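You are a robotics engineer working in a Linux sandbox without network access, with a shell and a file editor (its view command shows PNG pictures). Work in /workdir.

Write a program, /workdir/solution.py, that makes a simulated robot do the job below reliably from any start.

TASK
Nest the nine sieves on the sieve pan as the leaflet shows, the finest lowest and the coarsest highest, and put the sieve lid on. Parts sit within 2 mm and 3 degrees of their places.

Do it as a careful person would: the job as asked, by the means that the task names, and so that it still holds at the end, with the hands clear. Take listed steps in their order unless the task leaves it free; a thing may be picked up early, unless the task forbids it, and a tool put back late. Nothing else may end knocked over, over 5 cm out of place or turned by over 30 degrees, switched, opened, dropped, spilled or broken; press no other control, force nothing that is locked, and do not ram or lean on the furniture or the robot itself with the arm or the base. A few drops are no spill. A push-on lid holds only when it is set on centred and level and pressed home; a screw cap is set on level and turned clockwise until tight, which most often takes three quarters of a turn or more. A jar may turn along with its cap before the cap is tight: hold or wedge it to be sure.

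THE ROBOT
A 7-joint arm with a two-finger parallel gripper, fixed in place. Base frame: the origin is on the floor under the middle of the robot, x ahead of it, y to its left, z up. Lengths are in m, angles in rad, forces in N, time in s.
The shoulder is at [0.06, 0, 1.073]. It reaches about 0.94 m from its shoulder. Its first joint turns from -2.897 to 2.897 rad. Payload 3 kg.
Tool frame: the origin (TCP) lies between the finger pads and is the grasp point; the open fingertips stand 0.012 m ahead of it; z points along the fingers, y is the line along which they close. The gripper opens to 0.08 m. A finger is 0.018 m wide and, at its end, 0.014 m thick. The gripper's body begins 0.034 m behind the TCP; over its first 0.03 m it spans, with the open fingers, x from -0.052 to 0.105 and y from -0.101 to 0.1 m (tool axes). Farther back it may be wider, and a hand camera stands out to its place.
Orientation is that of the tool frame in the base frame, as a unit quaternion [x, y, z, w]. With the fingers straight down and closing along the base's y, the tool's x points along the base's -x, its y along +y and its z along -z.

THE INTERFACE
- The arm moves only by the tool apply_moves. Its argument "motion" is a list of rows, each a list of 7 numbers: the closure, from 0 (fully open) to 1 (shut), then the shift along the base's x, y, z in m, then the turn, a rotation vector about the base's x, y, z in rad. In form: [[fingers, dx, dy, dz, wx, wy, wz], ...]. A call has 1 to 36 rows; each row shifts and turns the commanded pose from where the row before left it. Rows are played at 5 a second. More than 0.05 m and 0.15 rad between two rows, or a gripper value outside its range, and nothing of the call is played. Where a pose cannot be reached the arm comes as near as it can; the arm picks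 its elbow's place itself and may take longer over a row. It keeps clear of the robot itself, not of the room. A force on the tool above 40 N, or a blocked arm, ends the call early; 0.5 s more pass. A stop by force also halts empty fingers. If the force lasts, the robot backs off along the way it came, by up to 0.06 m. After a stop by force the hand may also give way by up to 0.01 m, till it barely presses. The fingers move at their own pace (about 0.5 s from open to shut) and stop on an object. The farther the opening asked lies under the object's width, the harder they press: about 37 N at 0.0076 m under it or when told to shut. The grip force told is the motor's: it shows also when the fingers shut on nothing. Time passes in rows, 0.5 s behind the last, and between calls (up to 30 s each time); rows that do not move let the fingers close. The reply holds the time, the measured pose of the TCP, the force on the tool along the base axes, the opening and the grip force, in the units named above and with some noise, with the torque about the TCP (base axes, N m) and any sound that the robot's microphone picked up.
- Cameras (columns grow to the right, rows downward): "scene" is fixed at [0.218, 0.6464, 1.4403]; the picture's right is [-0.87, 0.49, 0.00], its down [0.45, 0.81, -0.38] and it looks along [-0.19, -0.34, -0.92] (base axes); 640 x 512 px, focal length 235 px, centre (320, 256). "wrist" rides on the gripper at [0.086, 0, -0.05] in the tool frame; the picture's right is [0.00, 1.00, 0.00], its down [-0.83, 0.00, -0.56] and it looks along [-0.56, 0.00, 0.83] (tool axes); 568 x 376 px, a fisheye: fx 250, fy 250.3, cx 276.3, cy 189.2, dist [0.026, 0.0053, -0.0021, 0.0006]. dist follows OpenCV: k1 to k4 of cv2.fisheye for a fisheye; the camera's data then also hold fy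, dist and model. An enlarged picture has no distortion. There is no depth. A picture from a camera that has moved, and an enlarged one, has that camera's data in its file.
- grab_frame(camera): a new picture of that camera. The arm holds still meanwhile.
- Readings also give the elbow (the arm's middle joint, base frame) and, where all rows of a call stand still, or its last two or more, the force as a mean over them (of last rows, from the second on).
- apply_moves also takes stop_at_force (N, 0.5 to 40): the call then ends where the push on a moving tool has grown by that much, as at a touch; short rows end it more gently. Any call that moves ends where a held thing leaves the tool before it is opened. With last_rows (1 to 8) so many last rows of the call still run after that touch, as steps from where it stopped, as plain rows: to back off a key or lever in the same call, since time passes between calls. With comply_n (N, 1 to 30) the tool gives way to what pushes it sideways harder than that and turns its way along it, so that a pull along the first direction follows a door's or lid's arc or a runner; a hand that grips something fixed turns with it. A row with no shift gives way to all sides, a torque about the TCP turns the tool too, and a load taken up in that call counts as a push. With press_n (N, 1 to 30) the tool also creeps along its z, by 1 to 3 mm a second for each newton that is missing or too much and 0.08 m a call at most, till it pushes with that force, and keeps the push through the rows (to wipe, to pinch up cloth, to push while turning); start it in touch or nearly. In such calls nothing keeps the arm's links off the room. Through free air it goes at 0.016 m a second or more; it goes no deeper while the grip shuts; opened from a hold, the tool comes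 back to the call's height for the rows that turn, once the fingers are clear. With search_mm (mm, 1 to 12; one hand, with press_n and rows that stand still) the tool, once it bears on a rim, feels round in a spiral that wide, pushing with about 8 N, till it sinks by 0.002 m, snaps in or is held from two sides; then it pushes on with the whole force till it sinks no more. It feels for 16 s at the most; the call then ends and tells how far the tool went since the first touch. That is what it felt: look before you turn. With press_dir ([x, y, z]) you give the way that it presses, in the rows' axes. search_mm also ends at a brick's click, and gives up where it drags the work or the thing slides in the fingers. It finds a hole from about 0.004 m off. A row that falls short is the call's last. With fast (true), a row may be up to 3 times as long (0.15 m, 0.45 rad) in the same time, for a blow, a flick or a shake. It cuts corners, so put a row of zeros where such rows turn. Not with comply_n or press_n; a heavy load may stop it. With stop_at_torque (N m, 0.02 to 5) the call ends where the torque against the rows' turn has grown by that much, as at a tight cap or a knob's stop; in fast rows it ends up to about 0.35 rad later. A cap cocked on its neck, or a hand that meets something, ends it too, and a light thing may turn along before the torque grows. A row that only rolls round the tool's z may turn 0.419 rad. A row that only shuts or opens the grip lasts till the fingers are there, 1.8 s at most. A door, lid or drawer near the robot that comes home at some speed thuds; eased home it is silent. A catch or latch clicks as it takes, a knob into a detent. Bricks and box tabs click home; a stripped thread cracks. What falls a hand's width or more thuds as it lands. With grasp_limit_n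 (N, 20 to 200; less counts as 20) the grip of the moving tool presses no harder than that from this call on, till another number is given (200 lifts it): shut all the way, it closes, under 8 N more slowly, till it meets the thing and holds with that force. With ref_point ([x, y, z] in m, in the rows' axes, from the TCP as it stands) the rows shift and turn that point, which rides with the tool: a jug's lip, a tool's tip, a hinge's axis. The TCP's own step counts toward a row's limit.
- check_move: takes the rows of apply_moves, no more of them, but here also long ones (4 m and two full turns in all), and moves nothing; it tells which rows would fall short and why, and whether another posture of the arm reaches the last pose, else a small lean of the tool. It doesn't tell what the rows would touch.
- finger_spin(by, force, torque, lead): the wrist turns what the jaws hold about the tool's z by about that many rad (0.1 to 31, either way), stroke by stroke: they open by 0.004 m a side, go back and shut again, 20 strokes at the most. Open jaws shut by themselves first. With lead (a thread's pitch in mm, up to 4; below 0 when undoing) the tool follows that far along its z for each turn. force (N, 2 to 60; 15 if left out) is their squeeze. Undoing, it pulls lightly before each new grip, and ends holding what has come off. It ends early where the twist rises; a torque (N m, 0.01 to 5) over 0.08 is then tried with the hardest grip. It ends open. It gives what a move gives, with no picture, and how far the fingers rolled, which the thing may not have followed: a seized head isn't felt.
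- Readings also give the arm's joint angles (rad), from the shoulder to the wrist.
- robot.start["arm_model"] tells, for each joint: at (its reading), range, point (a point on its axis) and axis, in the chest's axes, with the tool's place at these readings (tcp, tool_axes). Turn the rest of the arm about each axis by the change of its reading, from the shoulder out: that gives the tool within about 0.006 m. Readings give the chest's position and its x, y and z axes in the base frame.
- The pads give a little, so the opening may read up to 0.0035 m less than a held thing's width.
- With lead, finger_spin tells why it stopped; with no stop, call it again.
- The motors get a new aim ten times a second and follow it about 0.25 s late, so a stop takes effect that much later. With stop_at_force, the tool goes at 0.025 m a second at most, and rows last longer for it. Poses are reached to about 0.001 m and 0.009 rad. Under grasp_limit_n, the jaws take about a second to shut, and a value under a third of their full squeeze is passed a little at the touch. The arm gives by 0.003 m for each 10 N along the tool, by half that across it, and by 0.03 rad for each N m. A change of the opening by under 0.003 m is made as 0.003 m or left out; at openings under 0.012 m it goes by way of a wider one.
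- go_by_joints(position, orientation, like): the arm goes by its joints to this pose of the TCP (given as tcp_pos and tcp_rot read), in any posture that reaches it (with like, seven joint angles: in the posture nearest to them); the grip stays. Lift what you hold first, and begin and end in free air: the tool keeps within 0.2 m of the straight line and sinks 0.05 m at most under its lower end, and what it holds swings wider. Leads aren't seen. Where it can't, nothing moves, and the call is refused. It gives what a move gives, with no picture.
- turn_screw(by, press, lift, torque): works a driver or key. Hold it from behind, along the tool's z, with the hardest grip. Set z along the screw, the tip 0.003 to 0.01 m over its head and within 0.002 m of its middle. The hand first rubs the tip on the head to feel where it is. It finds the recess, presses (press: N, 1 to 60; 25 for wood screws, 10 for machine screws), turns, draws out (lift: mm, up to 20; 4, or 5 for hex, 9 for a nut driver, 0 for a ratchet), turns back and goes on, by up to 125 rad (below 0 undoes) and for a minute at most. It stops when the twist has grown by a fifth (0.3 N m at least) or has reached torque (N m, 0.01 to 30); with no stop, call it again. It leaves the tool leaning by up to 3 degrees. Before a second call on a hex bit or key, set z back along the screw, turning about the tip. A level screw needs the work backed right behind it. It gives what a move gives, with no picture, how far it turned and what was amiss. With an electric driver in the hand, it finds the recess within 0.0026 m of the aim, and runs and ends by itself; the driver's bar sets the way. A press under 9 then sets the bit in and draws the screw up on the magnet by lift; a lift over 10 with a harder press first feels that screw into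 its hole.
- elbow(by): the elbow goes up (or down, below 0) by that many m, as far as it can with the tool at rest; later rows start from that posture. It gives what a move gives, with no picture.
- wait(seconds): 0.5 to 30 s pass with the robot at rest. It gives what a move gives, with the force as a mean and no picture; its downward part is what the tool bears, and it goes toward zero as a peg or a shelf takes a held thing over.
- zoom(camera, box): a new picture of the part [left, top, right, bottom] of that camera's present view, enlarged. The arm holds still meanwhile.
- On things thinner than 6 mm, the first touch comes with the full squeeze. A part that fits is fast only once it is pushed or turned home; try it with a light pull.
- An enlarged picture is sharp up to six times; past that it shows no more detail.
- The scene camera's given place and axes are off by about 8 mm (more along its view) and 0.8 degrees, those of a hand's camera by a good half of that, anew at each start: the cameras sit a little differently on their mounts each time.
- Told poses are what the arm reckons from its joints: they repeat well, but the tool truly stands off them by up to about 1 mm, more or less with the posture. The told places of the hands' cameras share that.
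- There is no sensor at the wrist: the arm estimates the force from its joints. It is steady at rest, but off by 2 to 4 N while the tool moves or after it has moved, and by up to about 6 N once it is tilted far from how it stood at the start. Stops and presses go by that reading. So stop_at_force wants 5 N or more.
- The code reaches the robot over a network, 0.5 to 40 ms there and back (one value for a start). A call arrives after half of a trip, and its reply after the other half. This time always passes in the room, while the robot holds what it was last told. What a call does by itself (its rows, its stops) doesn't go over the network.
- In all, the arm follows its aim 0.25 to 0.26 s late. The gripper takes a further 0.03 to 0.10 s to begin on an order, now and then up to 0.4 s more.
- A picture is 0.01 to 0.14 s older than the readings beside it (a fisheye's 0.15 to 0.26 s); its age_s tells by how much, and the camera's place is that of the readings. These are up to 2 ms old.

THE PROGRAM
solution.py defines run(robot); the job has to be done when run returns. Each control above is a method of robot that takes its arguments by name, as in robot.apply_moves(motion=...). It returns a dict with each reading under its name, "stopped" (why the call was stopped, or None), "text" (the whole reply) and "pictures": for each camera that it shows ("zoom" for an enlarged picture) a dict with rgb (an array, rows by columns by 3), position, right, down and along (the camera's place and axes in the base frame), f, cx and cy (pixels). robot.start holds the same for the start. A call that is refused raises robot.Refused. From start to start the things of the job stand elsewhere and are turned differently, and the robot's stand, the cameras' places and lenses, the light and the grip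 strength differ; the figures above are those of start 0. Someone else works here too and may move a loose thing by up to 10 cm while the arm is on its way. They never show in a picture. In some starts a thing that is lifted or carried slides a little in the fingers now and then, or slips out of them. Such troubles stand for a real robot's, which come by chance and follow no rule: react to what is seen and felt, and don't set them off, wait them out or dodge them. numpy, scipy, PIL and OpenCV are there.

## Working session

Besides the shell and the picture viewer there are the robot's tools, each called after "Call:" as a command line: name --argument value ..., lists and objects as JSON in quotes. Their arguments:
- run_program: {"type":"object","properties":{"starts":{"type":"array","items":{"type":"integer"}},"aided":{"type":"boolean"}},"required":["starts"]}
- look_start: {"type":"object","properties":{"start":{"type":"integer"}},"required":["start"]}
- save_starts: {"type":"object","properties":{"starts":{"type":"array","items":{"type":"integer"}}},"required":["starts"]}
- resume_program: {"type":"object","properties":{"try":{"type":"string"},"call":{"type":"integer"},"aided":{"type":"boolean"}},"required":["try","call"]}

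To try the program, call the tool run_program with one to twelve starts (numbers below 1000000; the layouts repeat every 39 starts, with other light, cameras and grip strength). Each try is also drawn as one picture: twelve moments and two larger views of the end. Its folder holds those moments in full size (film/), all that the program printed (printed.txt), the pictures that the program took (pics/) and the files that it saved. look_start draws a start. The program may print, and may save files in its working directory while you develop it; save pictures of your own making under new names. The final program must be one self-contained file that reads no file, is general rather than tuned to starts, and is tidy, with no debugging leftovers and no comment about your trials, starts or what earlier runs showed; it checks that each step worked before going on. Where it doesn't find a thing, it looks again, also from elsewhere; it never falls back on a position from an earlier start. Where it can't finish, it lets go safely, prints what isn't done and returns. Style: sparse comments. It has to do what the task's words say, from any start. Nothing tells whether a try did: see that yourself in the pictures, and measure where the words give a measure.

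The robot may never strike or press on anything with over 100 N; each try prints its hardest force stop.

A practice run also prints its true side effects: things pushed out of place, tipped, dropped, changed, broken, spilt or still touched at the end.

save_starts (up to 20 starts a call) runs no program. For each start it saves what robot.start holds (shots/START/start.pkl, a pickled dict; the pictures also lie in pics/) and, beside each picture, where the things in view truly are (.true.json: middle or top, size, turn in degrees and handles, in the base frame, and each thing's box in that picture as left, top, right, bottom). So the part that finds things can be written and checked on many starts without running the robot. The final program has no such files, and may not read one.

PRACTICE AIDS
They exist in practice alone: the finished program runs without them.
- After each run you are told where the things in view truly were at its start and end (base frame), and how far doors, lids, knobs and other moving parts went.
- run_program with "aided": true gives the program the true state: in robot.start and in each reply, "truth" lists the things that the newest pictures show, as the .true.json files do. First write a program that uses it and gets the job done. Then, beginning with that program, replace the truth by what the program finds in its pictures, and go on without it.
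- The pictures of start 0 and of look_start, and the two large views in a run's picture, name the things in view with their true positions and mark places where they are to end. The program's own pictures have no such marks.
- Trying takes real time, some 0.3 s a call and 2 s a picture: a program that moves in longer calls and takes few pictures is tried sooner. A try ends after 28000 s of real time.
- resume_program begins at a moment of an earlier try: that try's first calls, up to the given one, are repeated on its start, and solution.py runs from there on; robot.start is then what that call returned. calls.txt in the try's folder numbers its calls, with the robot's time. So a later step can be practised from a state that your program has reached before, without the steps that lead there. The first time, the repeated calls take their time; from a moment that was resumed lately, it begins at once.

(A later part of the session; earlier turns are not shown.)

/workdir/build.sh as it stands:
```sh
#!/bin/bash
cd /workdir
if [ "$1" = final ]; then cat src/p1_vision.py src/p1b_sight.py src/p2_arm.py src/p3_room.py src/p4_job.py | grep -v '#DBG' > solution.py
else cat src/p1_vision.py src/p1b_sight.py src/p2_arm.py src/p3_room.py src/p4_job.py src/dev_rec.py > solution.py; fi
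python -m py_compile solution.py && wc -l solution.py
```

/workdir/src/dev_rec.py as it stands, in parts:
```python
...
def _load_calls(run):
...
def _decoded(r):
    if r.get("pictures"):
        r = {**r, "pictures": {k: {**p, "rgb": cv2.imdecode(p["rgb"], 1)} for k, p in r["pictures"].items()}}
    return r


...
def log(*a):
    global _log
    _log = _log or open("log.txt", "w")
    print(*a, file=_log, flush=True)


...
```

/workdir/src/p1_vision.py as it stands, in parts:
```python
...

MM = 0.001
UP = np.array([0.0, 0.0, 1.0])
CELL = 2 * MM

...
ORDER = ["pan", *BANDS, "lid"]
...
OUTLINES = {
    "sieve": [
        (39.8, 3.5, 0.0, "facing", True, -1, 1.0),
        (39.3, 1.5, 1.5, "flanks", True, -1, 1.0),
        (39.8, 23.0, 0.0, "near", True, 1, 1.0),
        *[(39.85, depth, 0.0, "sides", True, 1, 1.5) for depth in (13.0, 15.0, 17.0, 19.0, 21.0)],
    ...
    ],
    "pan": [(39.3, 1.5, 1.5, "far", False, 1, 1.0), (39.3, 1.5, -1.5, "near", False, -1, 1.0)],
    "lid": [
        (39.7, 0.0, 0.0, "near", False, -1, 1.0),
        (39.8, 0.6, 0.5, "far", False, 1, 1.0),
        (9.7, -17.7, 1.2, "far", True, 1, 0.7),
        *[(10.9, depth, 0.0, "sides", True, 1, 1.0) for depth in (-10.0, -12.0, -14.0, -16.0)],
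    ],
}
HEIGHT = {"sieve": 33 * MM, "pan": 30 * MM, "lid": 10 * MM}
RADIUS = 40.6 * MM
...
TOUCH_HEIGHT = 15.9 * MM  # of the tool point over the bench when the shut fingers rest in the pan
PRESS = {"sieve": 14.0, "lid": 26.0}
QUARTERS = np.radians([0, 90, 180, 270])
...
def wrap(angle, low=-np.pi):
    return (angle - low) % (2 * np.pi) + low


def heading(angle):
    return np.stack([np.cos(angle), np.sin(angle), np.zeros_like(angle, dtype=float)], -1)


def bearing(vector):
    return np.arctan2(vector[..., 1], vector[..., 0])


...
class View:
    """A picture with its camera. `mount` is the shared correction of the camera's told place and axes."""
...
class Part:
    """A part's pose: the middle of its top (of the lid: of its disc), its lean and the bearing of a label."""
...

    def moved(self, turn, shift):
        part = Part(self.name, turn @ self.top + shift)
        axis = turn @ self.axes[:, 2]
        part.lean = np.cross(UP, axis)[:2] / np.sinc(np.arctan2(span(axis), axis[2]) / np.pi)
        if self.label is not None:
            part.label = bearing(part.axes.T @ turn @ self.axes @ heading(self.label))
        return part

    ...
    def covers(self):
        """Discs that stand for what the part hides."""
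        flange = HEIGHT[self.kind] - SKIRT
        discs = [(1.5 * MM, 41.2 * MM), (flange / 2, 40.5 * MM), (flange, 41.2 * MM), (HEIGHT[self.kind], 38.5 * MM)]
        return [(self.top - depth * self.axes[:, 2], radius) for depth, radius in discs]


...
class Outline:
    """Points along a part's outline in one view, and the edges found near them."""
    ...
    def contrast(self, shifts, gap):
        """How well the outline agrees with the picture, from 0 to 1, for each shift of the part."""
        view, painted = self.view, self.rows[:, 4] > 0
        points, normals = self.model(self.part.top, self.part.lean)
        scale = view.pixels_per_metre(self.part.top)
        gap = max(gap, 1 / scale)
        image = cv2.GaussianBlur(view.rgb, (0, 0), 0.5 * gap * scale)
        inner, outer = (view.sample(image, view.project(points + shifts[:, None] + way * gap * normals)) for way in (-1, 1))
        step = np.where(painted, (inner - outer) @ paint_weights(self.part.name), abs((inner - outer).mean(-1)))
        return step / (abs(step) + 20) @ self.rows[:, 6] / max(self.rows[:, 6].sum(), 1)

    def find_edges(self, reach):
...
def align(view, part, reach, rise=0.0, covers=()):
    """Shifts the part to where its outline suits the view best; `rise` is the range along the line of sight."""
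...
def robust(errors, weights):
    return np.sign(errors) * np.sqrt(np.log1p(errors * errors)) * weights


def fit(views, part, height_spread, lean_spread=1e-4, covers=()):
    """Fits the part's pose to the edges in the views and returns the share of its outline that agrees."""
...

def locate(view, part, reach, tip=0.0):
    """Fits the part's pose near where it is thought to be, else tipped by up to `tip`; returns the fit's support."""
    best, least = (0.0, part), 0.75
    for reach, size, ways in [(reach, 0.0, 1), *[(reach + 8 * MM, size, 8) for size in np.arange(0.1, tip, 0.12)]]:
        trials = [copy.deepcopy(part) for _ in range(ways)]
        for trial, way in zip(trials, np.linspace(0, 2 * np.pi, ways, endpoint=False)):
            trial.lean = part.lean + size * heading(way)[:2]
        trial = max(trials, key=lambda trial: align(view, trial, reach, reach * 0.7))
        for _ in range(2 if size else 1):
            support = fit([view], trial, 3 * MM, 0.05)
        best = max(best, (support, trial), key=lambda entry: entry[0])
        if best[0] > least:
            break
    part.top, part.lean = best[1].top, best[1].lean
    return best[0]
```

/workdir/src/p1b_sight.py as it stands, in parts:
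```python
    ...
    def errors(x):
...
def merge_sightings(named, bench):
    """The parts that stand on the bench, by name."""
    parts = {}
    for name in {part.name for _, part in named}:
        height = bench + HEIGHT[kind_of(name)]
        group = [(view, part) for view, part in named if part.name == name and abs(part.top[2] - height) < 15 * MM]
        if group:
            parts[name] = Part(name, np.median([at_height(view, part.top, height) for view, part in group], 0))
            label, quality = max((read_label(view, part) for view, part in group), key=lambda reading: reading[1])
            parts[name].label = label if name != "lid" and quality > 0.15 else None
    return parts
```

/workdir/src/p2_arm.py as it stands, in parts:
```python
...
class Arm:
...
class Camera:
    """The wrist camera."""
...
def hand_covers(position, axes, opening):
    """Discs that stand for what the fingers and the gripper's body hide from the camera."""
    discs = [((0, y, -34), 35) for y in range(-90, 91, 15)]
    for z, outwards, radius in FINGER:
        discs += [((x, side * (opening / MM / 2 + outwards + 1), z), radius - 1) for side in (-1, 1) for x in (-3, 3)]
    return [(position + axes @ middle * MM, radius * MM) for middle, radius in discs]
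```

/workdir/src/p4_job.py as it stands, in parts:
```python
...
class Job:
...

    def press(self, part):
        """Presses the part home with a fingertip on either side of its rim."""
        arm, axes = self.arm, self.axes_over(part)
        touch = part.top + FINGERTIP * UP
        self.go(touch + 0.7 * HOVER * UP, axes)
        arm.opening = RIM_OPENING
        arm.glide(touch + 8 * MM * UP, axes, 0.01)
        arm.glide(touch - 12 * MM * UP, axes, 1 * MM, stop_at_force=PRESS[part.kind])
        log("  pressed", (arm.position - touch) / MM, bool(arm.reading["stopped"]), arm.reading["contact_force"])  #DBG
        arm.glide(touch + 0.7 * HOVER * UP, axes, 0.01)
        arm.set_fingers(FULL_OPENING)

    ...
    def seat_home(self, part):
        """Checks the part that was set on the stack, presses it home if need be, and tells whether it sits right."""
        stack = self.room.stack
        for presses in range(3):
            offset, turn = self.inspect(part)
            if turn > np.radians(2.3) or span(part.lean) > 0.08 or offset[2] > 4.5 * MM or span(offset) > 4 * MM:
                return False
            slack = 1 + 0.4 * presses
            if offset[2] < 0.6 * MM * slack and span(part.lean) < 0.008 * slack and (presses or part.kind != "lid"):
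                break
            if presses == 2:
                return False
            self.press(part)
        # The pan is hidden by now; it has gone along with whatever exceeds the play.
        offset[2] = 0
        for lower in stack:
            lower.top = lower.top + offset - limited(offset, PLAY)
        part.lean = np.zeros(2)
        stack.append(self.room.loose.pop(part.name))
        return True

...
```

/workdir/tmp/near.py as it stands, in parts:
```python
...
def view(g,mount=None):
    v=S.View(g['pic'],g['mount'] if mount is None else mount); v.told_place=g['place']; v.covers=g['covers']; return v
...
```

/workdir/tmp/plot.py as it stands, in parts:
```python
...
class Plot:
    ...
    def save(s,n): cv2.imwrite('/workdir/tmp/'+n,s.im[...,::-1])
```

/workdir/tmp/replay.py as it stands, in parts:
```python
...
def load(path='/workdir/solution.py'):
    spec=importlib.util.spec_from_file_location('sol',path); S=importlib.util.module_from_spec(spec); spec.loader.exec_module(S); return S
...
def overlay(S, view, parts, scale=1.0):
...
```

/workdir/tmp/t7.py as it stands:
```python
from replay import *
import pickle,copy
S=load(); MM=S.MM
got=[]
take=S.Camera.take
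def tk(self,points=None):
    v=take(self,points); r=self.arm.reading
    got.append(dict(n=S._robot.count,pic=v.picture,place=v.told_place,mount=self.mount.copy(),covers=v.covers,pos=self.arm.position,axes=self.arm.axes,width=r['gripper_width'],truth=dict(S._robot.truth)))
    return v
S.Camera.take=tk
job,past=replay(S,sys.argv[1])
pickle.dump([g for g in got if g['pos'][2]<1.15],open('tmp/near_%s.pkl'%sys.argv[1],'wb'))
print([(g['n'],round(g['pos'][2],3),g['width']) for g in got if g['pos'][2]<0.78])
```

```bash
cd /workdir && cp solution.py tmp/sol_018.py && (for s in 0 1 2; do python tmp/t7.py 018_start$s 2>&1 | cut -c1-100 | head -3; done) & (cd /workdir; sleep 1; for s in 4 6 7; do python tmp/t7.py 018_start$s 2>&1 | cut -c1-100| head -3; done); wait; ls -la /workdir/tmp/*.pkl; df -h /workdir | tail -1; du -sh /workdir/runs
```

```text
[(107, np.float64(0.763), 0.0242), (131, np.float64(0.766), 0.0238), (157, np.float64(0.765), 0.0245
[(119, np.float64(0.767), 0.0239), (144, np.float64(0.766), 0.0239), (168, np.float64(0.766), 0.0242
[(107, np.float64(0.766), 0.0244), (130, np.float64(0.765), 0.0244), (155, np.float64(0.766), 0.0235
[(107, np.float64(0.768), 0.0245), (131, np.float64(0.767), 0.0245), (156, np.float64(0.767), 0.0238
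replay ended: call 398: apply_moves instead of go_by_joints
[(116, np.float64(0.767), 0.0241), (143, np.float64(0.766), 0.0238), (182, np.float64(0.766), 0.0238
trouble the green sieve is not to be seen
[(108, np.float64(0.767), 0.0244), (131, np.float64(0.767), 0.0238), (154, np.float64(0.767), 0.0241
-rw-r--r-- 1 agent agent 131699677 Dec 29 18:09 /workdir/tmp/close.pkl
-rw-r--r-- 1 agent agent  28203410 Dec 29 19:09 /workdir/tmp/held12.pkl
-rw-r--r-- 1 agent agent       537 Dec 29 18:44 /workdir/tmp/mounts.pkl
-rw-r--r-- 1 agent agent  74975585 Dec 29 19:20 /workdir/tmp/near_015_start15.pkl
-rw-r--r-- 1 agent agent  94450992 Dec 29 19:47 /workdir/tmp/near_017_start15.pkl
-rw-r--r-- 1 agent agent  90555268 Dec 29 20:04 /workdir/tmp/near_018_start0.pkl
-rw-r--r-- 1 agent agent  79847782 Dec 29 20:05 /workdir/tmp/near_018_start1.pkl
-rw-r--r-- 1 agent agent  54530883 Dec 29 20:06 /workdir/tmp/near_018_start2.pkl
-rw-r--r-- 1 agent agent  80822821 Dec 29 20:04 /workdir/tmp/near_018_start4.pkl
-rw-r--r-- 1 agent agent  71084181 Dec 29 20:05 /workdir/tmp/near_018_start6.pkl
-rw-r--r-- 1 agent agent  58425263 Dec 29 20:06 /workdir/tmp/near_018_start7.pkl
-rw-r--r-- 1 agent agent     39100 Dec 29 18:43 /workdir/tmp/obs.pkl
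/dev/vda        252G  4.7G   77G   6% /
2.6G	/workdir/runs
```

```bash
cd /workdir && rm tmp/near_0*.pkl tmp/close.pkl tmp/held12.pkl && cat > tmp/data.py <<'EOF'
from replay import *
import re, copy, glob, pickle
from scipy.optimize import least_squares
S=load(); MM=S.MM
def shots(run):
    """All pictures of a run as dicts with a View, using the logged mount."""
    past=S._load_calls(run)
    m=re.findall(r'calibrated.*mount \[(.*)\]',open(f'/workdir/runs/{run}/log.txt').read())
    mount=np.array(m[0].split(),float)*MM if m else np.zeros(6)
    class R: start=S._decoded(past[0][2])
    arm=S.Arm(R); cam=S.Camera(arm); cam.mount=mount
    truth={}; out=[]
    for n,(name,kw,r) in enumerate(past):
        if 'tcp_pos' in r: arm.reading=r
        truth.update({t['name']:t for t in r.get('truth') or []})
        if n and name in('zoom','grab_frame') and 'pictures' in r:
            def make(r=r,pos=arm.position,axes=arm.axes,w=arm.reading['gripper_width']):
                v=S.View(list(S._decoded(r)['pictures'].values())[0],mount)
                v.told_place=pos+v.told_axes@cam.turn.T@cam.offset; v.covers=S.hand_covers(pos,axes,w); return v
            p=list(r['pictures'].values())[0]
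            out.append(dict(run=run,n=n,kind=name,view=make,pos=arm.position,axes=arm.axes,width=arm.reading['gripper_width'],truth=dict(truth),place=np.array(p['position']),along=np.array(p['along'])))
    return out
def aimed(g,name,dist=0.25,off=0.04):
    t=g['truth'].get(name)
    if not t or g['kind']!='zoom': return False
    d=np.array(t['centre'])-g['place']
    return np.linalg.norm(d)<dist and np.linalg.norm(np.cross(d,g['along']))<off
EOF
cat > tmp/t14.py <<'EOF'
from data import *
D=[]
for run in ['017_start15']+['018_start%d'%s for s in (0,1,2,4,6,7)]:
    G=shots(run)
    for g in G:
        lid=aimed(g,'sieve lid'); pan=aimed(g,'sieve pan',off=.05) and g['truth']['black sieve']['foot_top_z'][0]!=0.763 and abs(g['truth']['pink sieve']['centre'][2]-.756)<.002
        if lid or pan:
            v=g['view'](); v.rgb=v.rgb.astype(np.uint8)
            D.append({**g,'view':dict(pic=v.picture,mount=v.mount,place=v.told_place,covers=v.covers),'what':'lid' if lid else 'pan'})
    print(run,[(d['what'],d['n']) for d in D if d['run']==run])
pickle.dump(D,open('/workdir/tmp/panlid.pkl','wb'))
EOF
cd tmp && python t14.py
```

```text
017_start15 [('pan', 82), ('pan', 100), ('pan', 103), ('pan', 106), ('pan', 109), ('pan', 112), ('pan', 206), ('pan', 209), ('pan', 212), ('pan', 215), ('pan', 218), ('pan', 256), ('pan', 259), ('pan', 262), ('lid', 610), ('lid', 614), ('lid', 619), ('lid', 623), ('lid', 626), ('lid', 629), ('lid', 636), ('lid', 643)]
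018_start0 [('pan', 82), ('pan', 100), ('pan', 103), ('pan', 106), ('pan', 109), ('pan', 112), ('pan', 199), ('pan', 202), ('lid', 548), ('lid', 552), ('lid', 557), ('lid', 561), ('lid', 564), ('lid', 571), ('lid', 578)]
018_start1 [('pan', 82), ('pan', 100), ('pan', 139), ('pan', 142), ('lid', 565), ('lid', 569), ('lid', 574), ('lid', 578), ('lid', 581), ('lid', 584), ('lid', 591), ('lid', 598)]
018_start2 [('pan', 82), ('pan', 100), ('pan', 103), ('pan', 106), ('pan', 152), ('pan', 155), ('pan', 158), ('lid', 501), ('lid', 505), ('lid', 510), ('lid', 514), ('lid', 517), ('lid', 520), ('lid', 523), ('lid', 526), ('lid', 529), ('lid', 535), ('lid', 543), ('lid', 611), ('lid', 615), ('lid', 620), ('lid', 624), ('lid', 627), ('lid', 634), ('lid', 641)]
018_start4 [('pan', 82), ('pan', 100), ('pan', 139), ('pan', 142), ('lid', 416), ('lid', 420), ('lid', 425), ('lid', 429), ('lid', 432), ('lid', 435), ('lid', 442), ('lid', 449)]
018_start6 [('pan', 82), ('pan', 138), ('pan', 141), ('lid', 370), ('lid', 374), ('lid', 379), ('lid', 383), ('lid', 386), ('lid', 393), ('lid', 400)]
018_start7 [('pan', 82), ('pan', 100), ('pan', 162), ('pan', 165)]
```

```bash
cd /workdir/tmp && cat >> data.py <<'EOF'
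def V(d):
    w=d['view']; v=S.View(w['pic'],w['mount']); v.told_place=w['place']; v.covers=w['covers']; return v
EOF
cat > t15.py <<'EOF'
from data import *
D=pickle.load(open('panlid.pkl','rb')); ims=[]
for d in D:
    if (d['run'][-1],d['n']) in [('2',501),('2',517),('2',520),('2',634),('0',561),('4',449)]:
        v=V(d); t=d['truth']['sieve lid']; p=S.Part('lid',[*t['centre'][:2],t['foot_top_z'][0]+.010])
        S.align(v,p,3*MM,2*MM); s=S.fit([v],p,3*MM,.05); print(d['n'],s,p.top,t['centre'],np.degrees(p.lean))
        im=overlay(S,v,[(p,())]); ims.append(cv2.resize(im,None,fx=540/max(im.shape),fy=540/max(im.shape)))
save('a.png',ims,3)
EOF
python t15.py
```

```text
561 0.8871915393654525 [0.23 0.5  1.04] [0.232, 0.503, 1.047] [0.32 0.27]
501 0.9437148217636022 [0.48 0.22 0.75] [0.478, 0.217, 0.754] [0.17 0.6 ]
517 0.6887573964497044 [0.35 0.58 1.02] [0.352, 0.579, 1.022] [0.1  0.02]
520 0.6650887573964499 [0.35 0.58 1.02] [0.354, 0.579, 1.022] [0.15 0.04]
634 0.8686679174484054 [0.35 0.58 1.01] [0.353, 0.579, 1.011] [0.32 0.43]
449 0.9052532833020639 [0.42 0.56 1.01] [0.418, 0.565, 1.011] [0.1  0.03]
```

View /workdir/tmp/a.png

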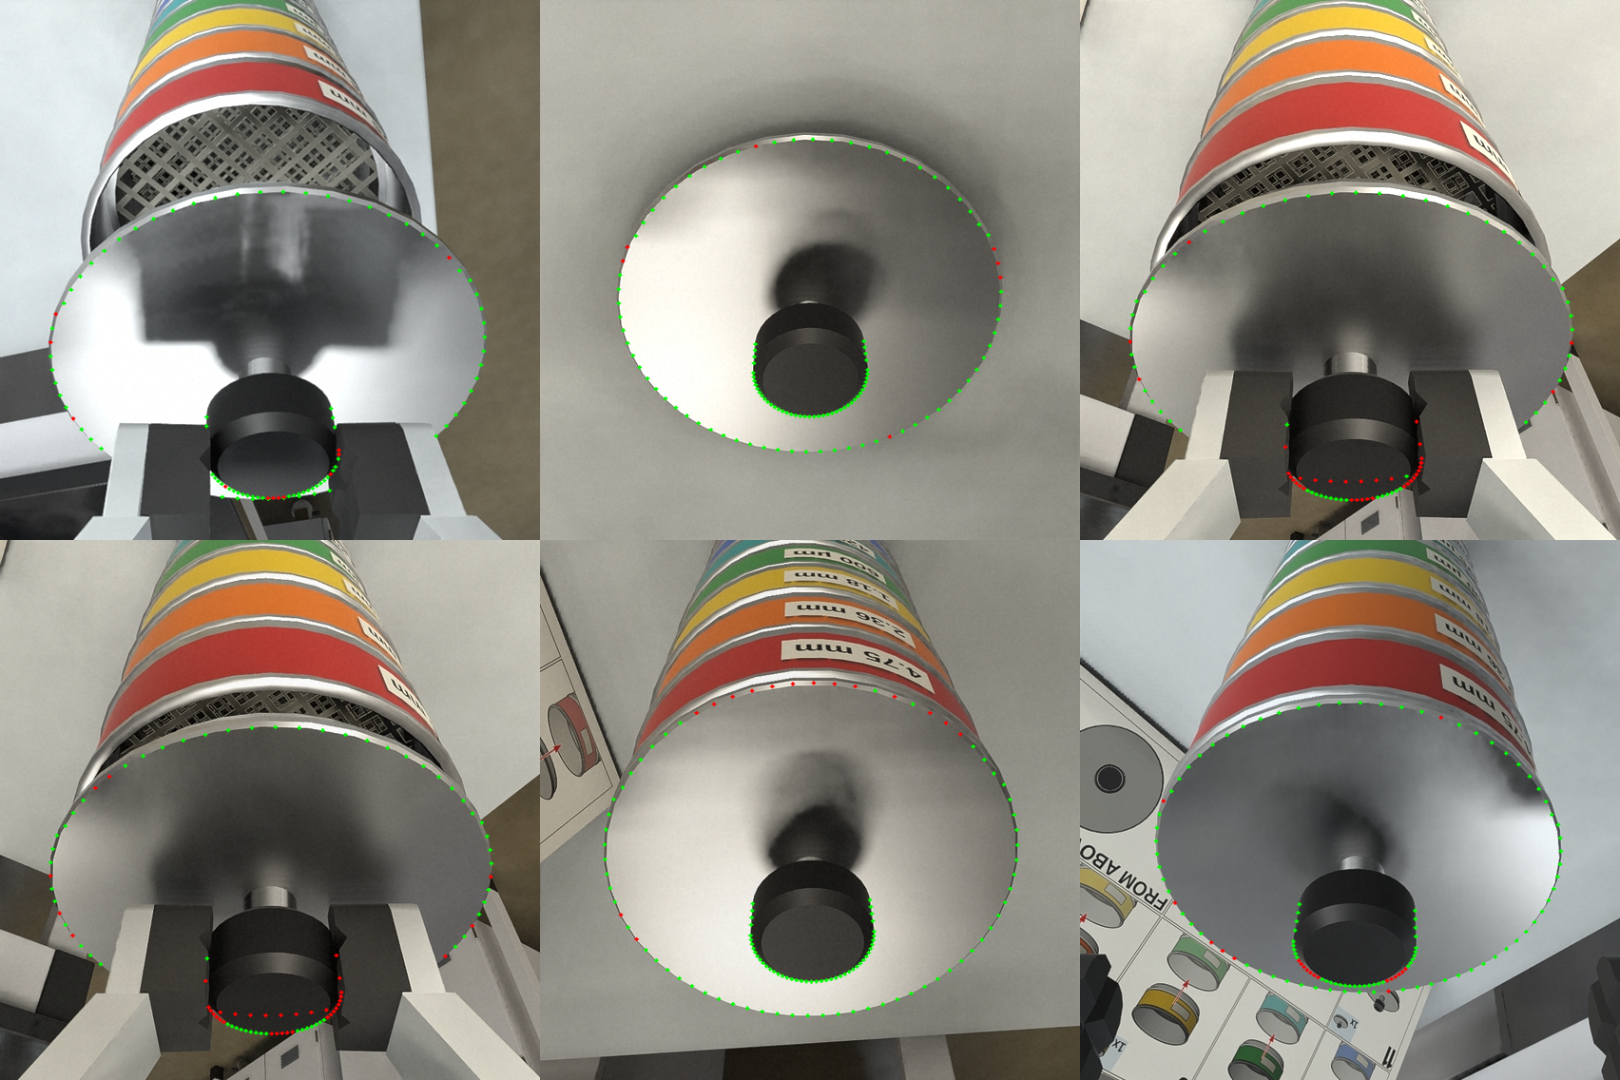

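```bash
cd /workdir/tmp && cat > t16.py <<'EOF'
from data import *
D=[d for d in pickle.load(open('panlid.pkl','rb')) if d['what']=='lid' and d['truth']['sieve lid']['tilt']==0]
def table(x):
    return [(x[0], 0.0, 0.0, "near", False, -1, 1.0),(x[1], x[2], 0.5, "far", False, 1, 1.0),(x[3], x[4], 0.0, "near", True, 1, 0.7),
            (x[5], x[6], 1.2, "far", True, 1, 0.3),*[(x[7], depth, 0.0, "sides", True, 1, 1.0) for depth in (-9.0, -11.0, -13.0)]]
items=[]
for d in D:
    v=V(d); t=d['truth']['sieve lid']; p=S.Part('lid',[*t['centre'][:2],t['foot_top_z'][0]+.010])
    S.align(v,p,3*MM,2*MM); S.fit([v],p,3*MM,.05); items.append((d,v,p,t))
# look for the knob's lower edge
for depth in (-4,-5,-6,-7,-8,-9):
    S.OUTLINES['lid']=[(10.9,depth,0.0,'near',True,1,1.0)]
    print(depth,np.mean([S.Outline(v,p).contrast(np.zeros((1,3)),.3*MM)[0] for d,v,p,t in items]))
EOF
python t16.py
```

```text
-4 -0.11160231747384076
-5 -0.13765361576570212
-6 -0.09608079539266237
-7 -0.09297912160404233
-8 -0.018136842691055966
-9 0.5031379879831109
```

```bash
cd /workdir/tmp && cat > t16.py <<'EOF'
from data import *
D=[d for d in pickle.load(open('panlid.pkl','rb')) if d['what']=='lid' and d['truth']['sieve lid']['tilt']==0]
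def table(x):
    return [(x[0], 0.0, 0.0, "near", False, -1, 1.0),(x[1], x[2], 0.5, "far", False, 1, 1.0),(x[3], x[4], 0.0, "near", True, 1, 0.7),
            (x[5], x[6], 1.2, "far", True, 1, 0.3),*[(x[7], depth, 0.0, "sides", True, 1, 1.0) for depth in (-11.0, -13.0, -15.0)]]
items=[]
for d in D:
    v=V(d); t=d['truth']['sieve lid']; p=S.Part('lid',[*t['centre'][:2],t['foot_top_z'][0]+.010])
    S.align(v,p,3*MM,2*MM); S.fit([v],p,3*MM,.05)
    if t['foot_top_z'][0] in(.74,.997): items.append((d,v,p,t))
print(len(items))
x=np.array([39.7,39.8,.6,10.9,-9,9.7,-17.7,10.9])
for it in range(3):
    S.OUTLINES['lid']=table(x); O=[]
    for d,v,p,t in items:
        S.fit([v],p,3*MM,.05); o=S.Outline(v,p); o.find_edges(.8*MM)
        T=table(x); ring=[[k for k,r in enumerate(T) if abs(r[0]*MM-row[1])<1e-9 and abs(r[1]*MM-row[2])<1e-9][0] for row in o.rows]
        O.append((o,np.array(ring),p,t))
    def err(y):
        T=np.array([r[:2] for r in table(y[:8])])*MM; out=[]
        for k,(o,ring,p,t) in enumerate(O):
            o.rows[:,1:3]=T[ring]; c=y[8+5*k:13+5*k]
            top,lean=p.top+c[:3]*MM,p.lean+c[3:]/40
            out+=[S.robust(o.errors(top,lean),o.weights),lean/.0005,[(top[2]-t['foot_top_z'][0]-.010)/(.3*MM)]]
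        return np.concatenate(out+[(y[:8]-x)/3])
    from scipy.sparse import lil_matrix
    n=[len(o.rows)+3 for o,*_ in O]; J=lil_matrix((sum(n)+8,8+5*len(O)),dtype=int); J[:,:8]=1; a=0
    for k,m in enumerate(n): J[a:a+m,8+5*k:13+5*k]=1; a+=m
    y=least_squares(err,np.r_[x,np.zeros(5*len(O))],jac_sparsity=J,max_nfev=30).x; x=y[:8]; print(x)
S.OUTLINES['lid']=table(x)
for d in D[::2]:
    v=V(d); t=d['truth']['sieve lid']; p=S.Part('lid',[*t['centre'][:2],t['foot_top_z'][0]+.010])
    S.align(v,p,3*MM,2*MM); s=S.fit([v],p,3*MM,.05); print(d['run'][-2:],d['n'],'%.2f'%s,(p.top-[*t['centre'][:2],t['foot_top_z'][0]+.010])/MM,np.degrees(p.lean),t['foot_top_z'])
EOF
python t16.py
```

```text
27
[ 39.89  39.95   0.7   10.91  -9.37   9.74 -17.07  10.95]
[ 39.9   39.95   0.7   10.92  -9.38   9.78 -17.04  10.96]
[ 39.9   39.95   0.7   10.92  -9.38   9.78 -17.04  10.96]
15 610 0.92 [0.86 0.33 0.33] [-0.03 -0.17] [0.74, 0.769]
15 619 0.80 [0.2  0.35 0.63] [-0.47 -0.19] [0.789, 0.819]
15 626 0.81 [0.38 0.04 1.32] [0.24 0.03] [1.008, 1.038]
15 636 0.97 [0.58 0.12 0.68] [-0.09 -0.13] [0.997, 1.026]
t0 548 0.96 [-1.08 -0.27 -0.09] [-0.03  0.1 ] [0.74, 0.769]
t0 557 0.91 [-0.85  0.6  -0.03] [0.29 0.34] [0.779, 0.808]
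t0 571 0.95 [-0.21 -0.67 -0.41] [ 0.01 -0.03] [0.997, 1.026]
t1 565 0.95 [ 0.41 -0.8   0.28] [-0.01 -0.14] [0.74, 0.769]
t1 581 0.73 [ 0.81 -0.68  0.37] [-0.14 -0.1 ] [1.009, 1.038]
t1 591 0.95 [ 0.98 -0.52  0.66] [-0.1  -0.11] [0.997, 1.026]
t2 501 0.94 [ 0.08 -0.26 -0.28] [-0.11  0.24] [0.74, 0.769]
t2 510 0.78 [ 0.19  0.19 -0.02] [-0.12 -0.18] [0.79, 0.819]
t2 517 0.74 [-0.21  0.59  0.25] [0.11 0.09] [1.008, 1.037]
t2 526 0.73 [ 0.02 -0.31  0.65] [-0.2  -0.01] [1.008, 1.038]
t2 543 0.96 [-0.06 -0.27  0.22] [ 0.06 -0.08] [0.74, 0.769]
t2 615 0.76 [-0.23 -0.5   0.04] [ 0.18 -0.11] [0.74, 0.769]
t2 627 0.78 [ 0.13 -0.37  0.63] [0.11 0.08] [1.008, 1.037]
t2 641 0.97 [ 0.25 -0.58  0.27] [-0.01 -0.03] [0.997, 1.026]
t4 420 0.81 [ 0.21 -0.23 -0.52] [ 0.05 -0.18] [0.74, 0.769]
t4 429 0.78 [ 0.54 -0.14  0.03] [ 0.17 -0.23] [1.032, 1.062]
t4 435 0.74 [ 0.4  -0.7   0.14] [0.33 0.24] [1.007, 1.037]
t4 449 0.97 [ 0.51 -0.45 -0.51] [0.01 0.06] [0.997, 1.026]
t6 374 0.78 [-0.22 -0.35 -0.24] [ 0.16 -0.04] [0.74, 0.769]
t6 383 0.75 [ 0.67 -0.64 -0.59] [ 0.31 -0.02] [1.032, 1.061]
t6 393 0.93 [ 0.7   0.16 -0.39] [ 0.   -0.11] [0.997, 1.026]
```

```bash
cd /workdir && python - <<'EOF'
p='src/p1_vision.py'
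s=open(p).read()
a=s.index('    "lid": [\n'); b=s.index('}\nHEIGHT')
s=s[:a]+'''    "lid": [
        (39.9, 0.0, 0.0, "near", False, -1, 1.0),
        (39.95, 0.7, 0.5, "far", False, 1, 1.0),
        (10.9, -9.4, 0.0, "near", True, 1, 0.7),
        (9.8, -17.0, 1.2, "far", True, 1, 0.3),
        *[(10.95, depth, 0.0, "sides", True, 1, 1.0) for depth in (-11.0, -13.0, -15.0)],
    ],
'''+s[b:]
s=s.replace("return step / (abs(step) + 20) @","return step / (abs(step) + SAT) @").replace("MM = 0.001\n","MM = 0.001\nSAT = 20\n")
open(p,'w').write(s)
EOF
./build.sh; cd tmp; cat > t17.py <<'EOF'
from data import *
D=[d for d in pickle.load(open('panlid.pkl','rb')) if d['what']=='pan']
items=[]
for d in D:
    v=V(d); cov=[]
    if d['width']<.01:
        t=d['truth']['black sieve']; h=S.Part('black',[*t['centre'][:2],t['centre'][2]+.0165]); S.align(v,h,4*MM,3*MM); S.fit([v],h,3*MM,.05); cov=h.covers()
    items.append((d,v,cov,np.array([*d['truth']['sieve pan']['centre'][:2],.770])))
models={'two':[(39.3,1.5,1.5,"far",False,1,1.0),(39.3,1.5,-1.5,"near",False,-1,1.0)],
'three':[(39.3,1.5,1.5,"far",False,1,1.0),(39.3,1.5,-1.5,"near",False,-1,1.0),(39.3,1.5,1.5,"near",False,1,.6)],
'four':[(39.3,1.5,1.5,"far",False,1,1.0),(39.3,1.5,-1.5,"near",False,-1,1.0),(39.3,1.5,1.5,"near",False,1,.7),(39.3,1.5,-1.5,"far",False,-1,.5)]}
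rng=np.random.default_rng(0)
for name,m in models.items():
  for sat in (20,8,3):
    S.OUTLINES['pan']=m; S.SAT=sat; E=[]
    for d,v,cov,T in items:
        p=S.Part('pan',T+np.r_[rng.uniform(-2,2,2),0]*MM); S.align(v,p,5*MM,0,cov); s=S.fit([v],p,.4*MM,covers=cov)
        b=S.bearing(v.place-T); e=(p.top-T)/MM
        E.append((int(d['run'].split('start')[1]),bool(cov),s,*e,e@S.heading(b),e@S.heading(b+np.pi/2)))
    E=np.array(E); R=E.copy()
    for r in set(E[:,0]): R[E[:,0]==r,3:5]-=np.median(E[E[:,0]==r,3:5],0)
    h=E[:,1]>0; r=np.hypot(R[:,3],R[:,4])
    print(name,sat,'free: sup %.2f rms %.2f max %.2f'%(E[~h,2].mean(),np.sqrt((r[~h]**2).mean()),r[~h].max()),'toward %.2f z %.2f'%(E[~h,6].mean(),E[~h,5].mean()),'| held: sup %.2f min %.2f rms %.2f max %.2f'%(E[h,2].mean(),E[h,2].min(),np.sqrt((r[h]**2).mean()),r[h].max()),'toward %.2f'%E[h,6].mean())
EOF
python t17.py
```

```text
1444 solution.py
two 20 free: sup 0.85 rms 0.55 max 1.51 toward 0.37 z 0.65 | held: sup 0.76 min 0.00 rms 1.49 max 5.79 toward -0.32
two 8 free: sup 0.83 rms 0.60 max 1.47 toward 0.39 z 0.63 | held: sup 0.74 min 0.00 rms 1.53 max 5.56 toward -0.20
two 3 free: sup 0.83 rms 0.67 max 2.01 toward 0.41 z 0.65 | held: sup 0.74 min 0.00 rms 1.53 max 5.47 toward -0.23
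three 20 free: sup 0.72 rms 0.54 max 1.41 toward 0.37 z 0.64 | held: sup 0.59 min 0.41 rms 1.09 max 3.21 toward -0.47
three 8 free: sup 0.72 rms 0.54 max 1.40 toward 0.37 z 0.64 | held: sup 0.57 min 0.00 rms 2.67 max 8.20 toward -1.35
three 3 free: sup 0.72 rms 0.54 max 1.40 toward 0.35 z 0.62 | held: sup 0.60 min 0.37 rms 1.54 max 3.78 toward -0.68
four 20 free: sup 0.67 rms 0.53 max 1.41 toward 0.35 z 0.64 | held: sup 0.57 min 0.00 rms 2.56 max 8.73 toward -0.99
four 8 free: sup 0.67 rms 0.55 max 1.38 toward 0.27 z 0.59 | held: sup 0.59 min 0.40 rms 2.00 max 4.22 toward -1.11
four 3 free: sup 0.67 rms 0.53 max 1.41 toward 0.18 z 0.54 | held: sup 0.60 min 0.40 rms 1.45 max 3.74 toward -0.53
```

```bash
cd /workdir/tmp && cat > t18.py <<'EOF'
from data import *
from scipy.sparse import lil_matrix
D=[d for d in pickle.load(open('panlid.pkl','rb')) if d['what']=='pan']
free=[(d,V(d),np.array([*d['truth']['sieve pan']['centre'][:2],.770])) for d in D if d['width']>.01]
def table(x): return [(x[0],x[1],1.5,"far",False,1,1.0),(x[2],x[3],-1.5,"near",False,-1,1.0)]
x=np.array([39.3,1.5,39.31,1.5]); runs=sorted({d['run'] for d,_,_ in free})
pos={r:[T for d,v,T in free if d['run']==r][0].copy() for r in runs}
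for it in range(4):
    S.OUTLINES['pan']=table(x); O=[]
    for d,v,T in free:
        p=S.Part('pan',pos[d['run']]); S.fit([v],p,.2*MM); o=S.Outline(v,p); o.find_edges(.8*MM)
        O.append((o,(o.rows[:,5]<0).astype(int),runs.index(d['run'])))
    def err(y):
        T=np.array([r[:2] for r in table(y[:4])])*MM; out=[]
        for k,(o,ring,r) in enumerate(O):
            o.rows[:,1:3]=T[ring]; c=y[4+2*len(runs)+3*k:][:3]
            top=pos[runs[r]]+np.r_[y[4+2*r:6+2*r],0]*MM+c*MM
            out+=[S.robust(o.errors(top,np.zeros(2)),o.weights),c/.1]
        return np.concatenate(out+[(y[:4]-x)/3])
    y=least_squares(err,np.r_[x,np.zeros(2*len(runs)+3*len(O))],max_nfev=15).x; x=y[:4]; print(x)
    for i,r in enumerate(runs): pos[r]=pos[r]+np.r_[y[4+2*i:6+2*i],0]*MM
# residual against the angle from the camera's bearing
rows=[]
for o,ring,r in O:
    e=o.errors(pos[runs[r]],np.zeros(2))*o.tolerance/MM; a=abs(S.wrap(o.rows[:,0]-S.bearing(o.view.place-pos[runs[r]])))
    rows+=list(zip(np.degrees(a),e,o.weights))
rows=np.array(rows); rows=rows[rows[:,2]>0]
for a in range(0,180,15):
    m=(rows[:,0]>a)&(rows[:,0]<=a+15); print(a,np.percentile(rows[m,1],[10,25,50,75,90]))
pickle.dump(pos,open('panpos.pkl','wb'))
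EOF
python t18.py
```

```text
[39.32  1.11 39.52  1.02]
[39.33  1.15 39.5   1.17]
[39.33  1.17 39.51  1.19]
[39.33  1.17 39.5   1.2 ]
0 [-0.7  -0.24 -0.03  0.23  0.38]
15 [-0.61 -0.24 -0.02  0.15  0.31]
30 [-0.3  -0.06  0.09  0.3   0.5 ]
45 [-0.28 -0.09  0.08  0.25  0.54]
60 [-0.45 -0.27 -0.1   0.04  0.21]
75 [-0.31 -0.22 -0.08  0.05  0.18]
90 [-0.22 -0.1   0.05  0.18  0.3 ]
105 [-0.26 -0.13  0.08  0.25  0.41]
120 [-0.32 -0.2   0.06  0.31  0.43]
135 [-0.36 -0.24  0.02  0.28  0.41]
150 [-0.39 -0.24 -0.05  0.27  0.39]
165 [-0.39 -0.22 -0.01  0.26  0.36]
```

```bash
cd /workdir/tmp && cat > t17.py <<'EOF'
from data import *
D=[d for d in pickle.load(open('panlid.pkl','rb')) if d['what']=='pan']; pos=pickle.load(open('panpos.pkl','rb'))
items=[]
for d in D:
    v=V(d); cov=[]
    if d['width']<.01:
        t=d['truth']['black sieve']; h=S.Part('black',[*t['centre'][:2],t['centre'][2]+.0165]); S.align(v,h,4*MM,3*MM); S.fit([v],h,3*MM,.05); cov=h.covers()
    items.append((d,v,cov,pos[d['run']]))
S.OUTLINES['pan']=[(39.4,1.2,1.4,"far",False,1,1.0),(39.4,1.2,-1.4,"near",False,-1,1.0)]
rng=np.random.default_rng(0)
for d,v,cov,T in items:
    out=[]
    for reach,off in ((5,2),(1.5,.5),(0,.5)):
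        p=S.Part('pan',T+np.r_[rng.uniform(-off,off,2),0]*MM)
        if reach: S.align(v,p,reach*MM,0,cov)
        s=S.fit([v],p,.2*MM,covers=cov); b=S.bearing(v.place-T); e=(p.top-T)/MM
        out.append('%.2f %5.1f %5.1f %5.1f |'%(s,e@S.heading(b),e@S.heading(b+np.pi/2),e[2]))
    if cov or np.hypot(*e[:2])>.6: print(d['run'][-3:],d['n'],'held' if cov else 'free','%.3f'%d['pos'][2],len(S.Outline(v,p,cov).rows),*out)
EOF
python t17.py
```

```text
t15 256 held 0.825 38 0.79   0.3   0.6  -0.0 | 0.79   0.3   0.6  -0.0 | 0.79   0.3   0.6  -0.0 |
t15 259 held 0.802 23 0.91  -0.4  -0.1   0.0 | 0.91  -0.4  -0.1   0.0 | 0.91  -0.4  -0.1   0.0 |
t15 262 held 0.801 25 0.68  -0.5  -0.1   0.0 | 0.68  -0.5  -0.1   0.0 | 0.68  -0.5  -0.1   0.0 |
rt0 112 free 0.841 72 0.79   0.9  -0.1   0.2 | 0.79   0.9  -0.1   0.2 | 0.79   0.9  -0.1   0.2 |
rt0 199 held 0.824 40 0.70   0.6  -0.1  -0.0 | 0.70   0.6  -0.2  -0.0 | 0.70   0.6  -0.2  -0.0 |
rt0 202 held 0.800 27 0.63   0.3  -0.6   0.0 | 0.63   0.3  -0.6   0.0 | 0.63   0.3  -0.6   0.0 |
rt1 139 held 0.824 37 0.81  -0.1  -0.5   0.1 | 0.81  -0.1  -0.5   0.1 | 0.81  -0.1  -0.5   0.1 |
rt1 142 held 0.801 24 0.79  -0.3  -0.3  -0.1 | 0.80  -0.3  -0.3  -0.0 | 0.79  -0.3  -0.3  -0.1 |
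rt2 152 held 0.824 38 0.97  -0.2  -0.1   0.2 | 0.97  -0.2  -0.1   0.2 | 0.97  -0.2  -0.1   0.2 |
rt2 155 held 0.800 23 0.83   0.1   0.3  -0.1 | 0.83   0.1   0.3  -0.1 | 0.79   0.0   0.2  -0.1 |
rt2 158 held 0.800 26 0.85  -0.1   0.2  -0.1 | 0.85  -0.1   0.3  -0.1 | 0.85  -0.1   0.2  -0.1 |
rt4 139 held 0.824 38 0.79  -0.4   0.0  -0.1 | 0.79  -0.4   0.0  -0.1 | 0.79  -0.4   0.0  -0.1 |
rt4 142 held 0.801 30 0.80  -0.3   0.2  -0.0 | 0.73  -0.1  -0.0  -0.0 | 0.80  -0.3   0.2  -0.0 |
rt6 138 held 0.823 37 0.97  -0.5   0.2  -0.1 | 0.97  -0.5   0.2  -0.1 | 0.97  -0.5   0.2  -0.1 |
rt6 141 held 0.800 28 0.96  -0.2   0.5   0.0 | 0.96  -0.2   0.5   0.0 | 0.96  -0.2   0.5   0.0 |
rt7 162 held 0.824 36 0.92  -0.4   0.4  -0.0 | 0.92  -0.4   0.4  -0.0 | 0.92  -0.4   0.4  -0.0 |
rt7 165 held 0.801 29 0.79  -0.2   0.2  -0.2 | 0.79  -0.2   0.2  -0.2 | 0.79  -0.2   0.2  -0.2 |
```

```bash
cd /workdir && python - <<'EOF'
p='src/p1_vision.py'
s=open(p).read()
s=s.replace("return step / (abs(step) + SAT) @","return step / (abs(step) + 20) @").replace("MM = 0.001\nSAT = 20\n","MM = 0.001\n")
s=s.replace('''"pan": [(39.3, 1.5, 1.5, "far", False, 1, 1.0), (39.3, 1.5, -1.5, "near", False, -1, 1.0)],''','''"pan": [(39.4, 1.2, 1.4, "far", False, 1, 1.0), (39.4, 1.2, -1.4, "near", False, -1, 1.0)],''')
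a=s.index('def locate(')
s=s[:a]+'''def locate(view, part, reach, tip=0.0):
    """Fits the part's pose near where it is thought to be, else tipped by up to `tip`; returns the fit's support."""
    best, most = part, 0.0
    for size in np.r_[0.0, np.arange(0.1, tip, 0.12)]:
        trials = [part.leaning(part.lean + size * heading(way)[:2]) for way in np.arange(8 if size else 1) * np.pi / 4]
        spread = reach + (8 * MM if size else 0.0)
        trial = trials[np.argmax([align(view, trial, spread, 0.7 * spread) for trial in trials])]
        for _ in range(2 if size else 1):
            support = fit([view], trial, 3 * MM, 0.05)
        if support > most + (0.08 if size else 0.0):
            best, most = trial, support
        if most > 0.7:
            break
    part.top, part.lean = best.top, best.lean
    return most
'''
s=s.replace('''    def moved(self, turn, shift):''','''    def leaning(self, lean):
        part = copy.copy(self)
        part.lean = lean
        return part

    def moved(self, turn, shift):''')
s=s.replace('PRESS = {"sieve": 14.0, "lid": 26.0}','PRESSES = {"sieve": (16.0, 26.0, 32.0), "lid": (27.0, 32.0, 32.0)}')
open(p,'w').write(s)
p='src/p4_job.py'
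s=open(p).read()
s=s.replace('def press(self, part):','def press(self, part, force):').replace('stop_at_force=PRESS[part.kind]','stop_at_force=force')
s=s.replace('for presses in range(3):','for presses, force in enumerate([*PRESSES[part.kind], None]):').replace('slack = 1 + 0.4 * presses','slack = 1 + 0.3 * presses').replace('if presses == 2:','if force is None:').replace('self.press(part)','self.press(part, force)')
open(p,'w').write(s)
p='src/p1b_sight.py'
s=open(p).read()
s=s.replace('for name in {part.name for _, part in named}:','for name in ORDER:')
open(p,'w').write(s)
EOF
./build.sh; cp solution.py tmp/sol_019.py
```

```text
1448 solution.py
```

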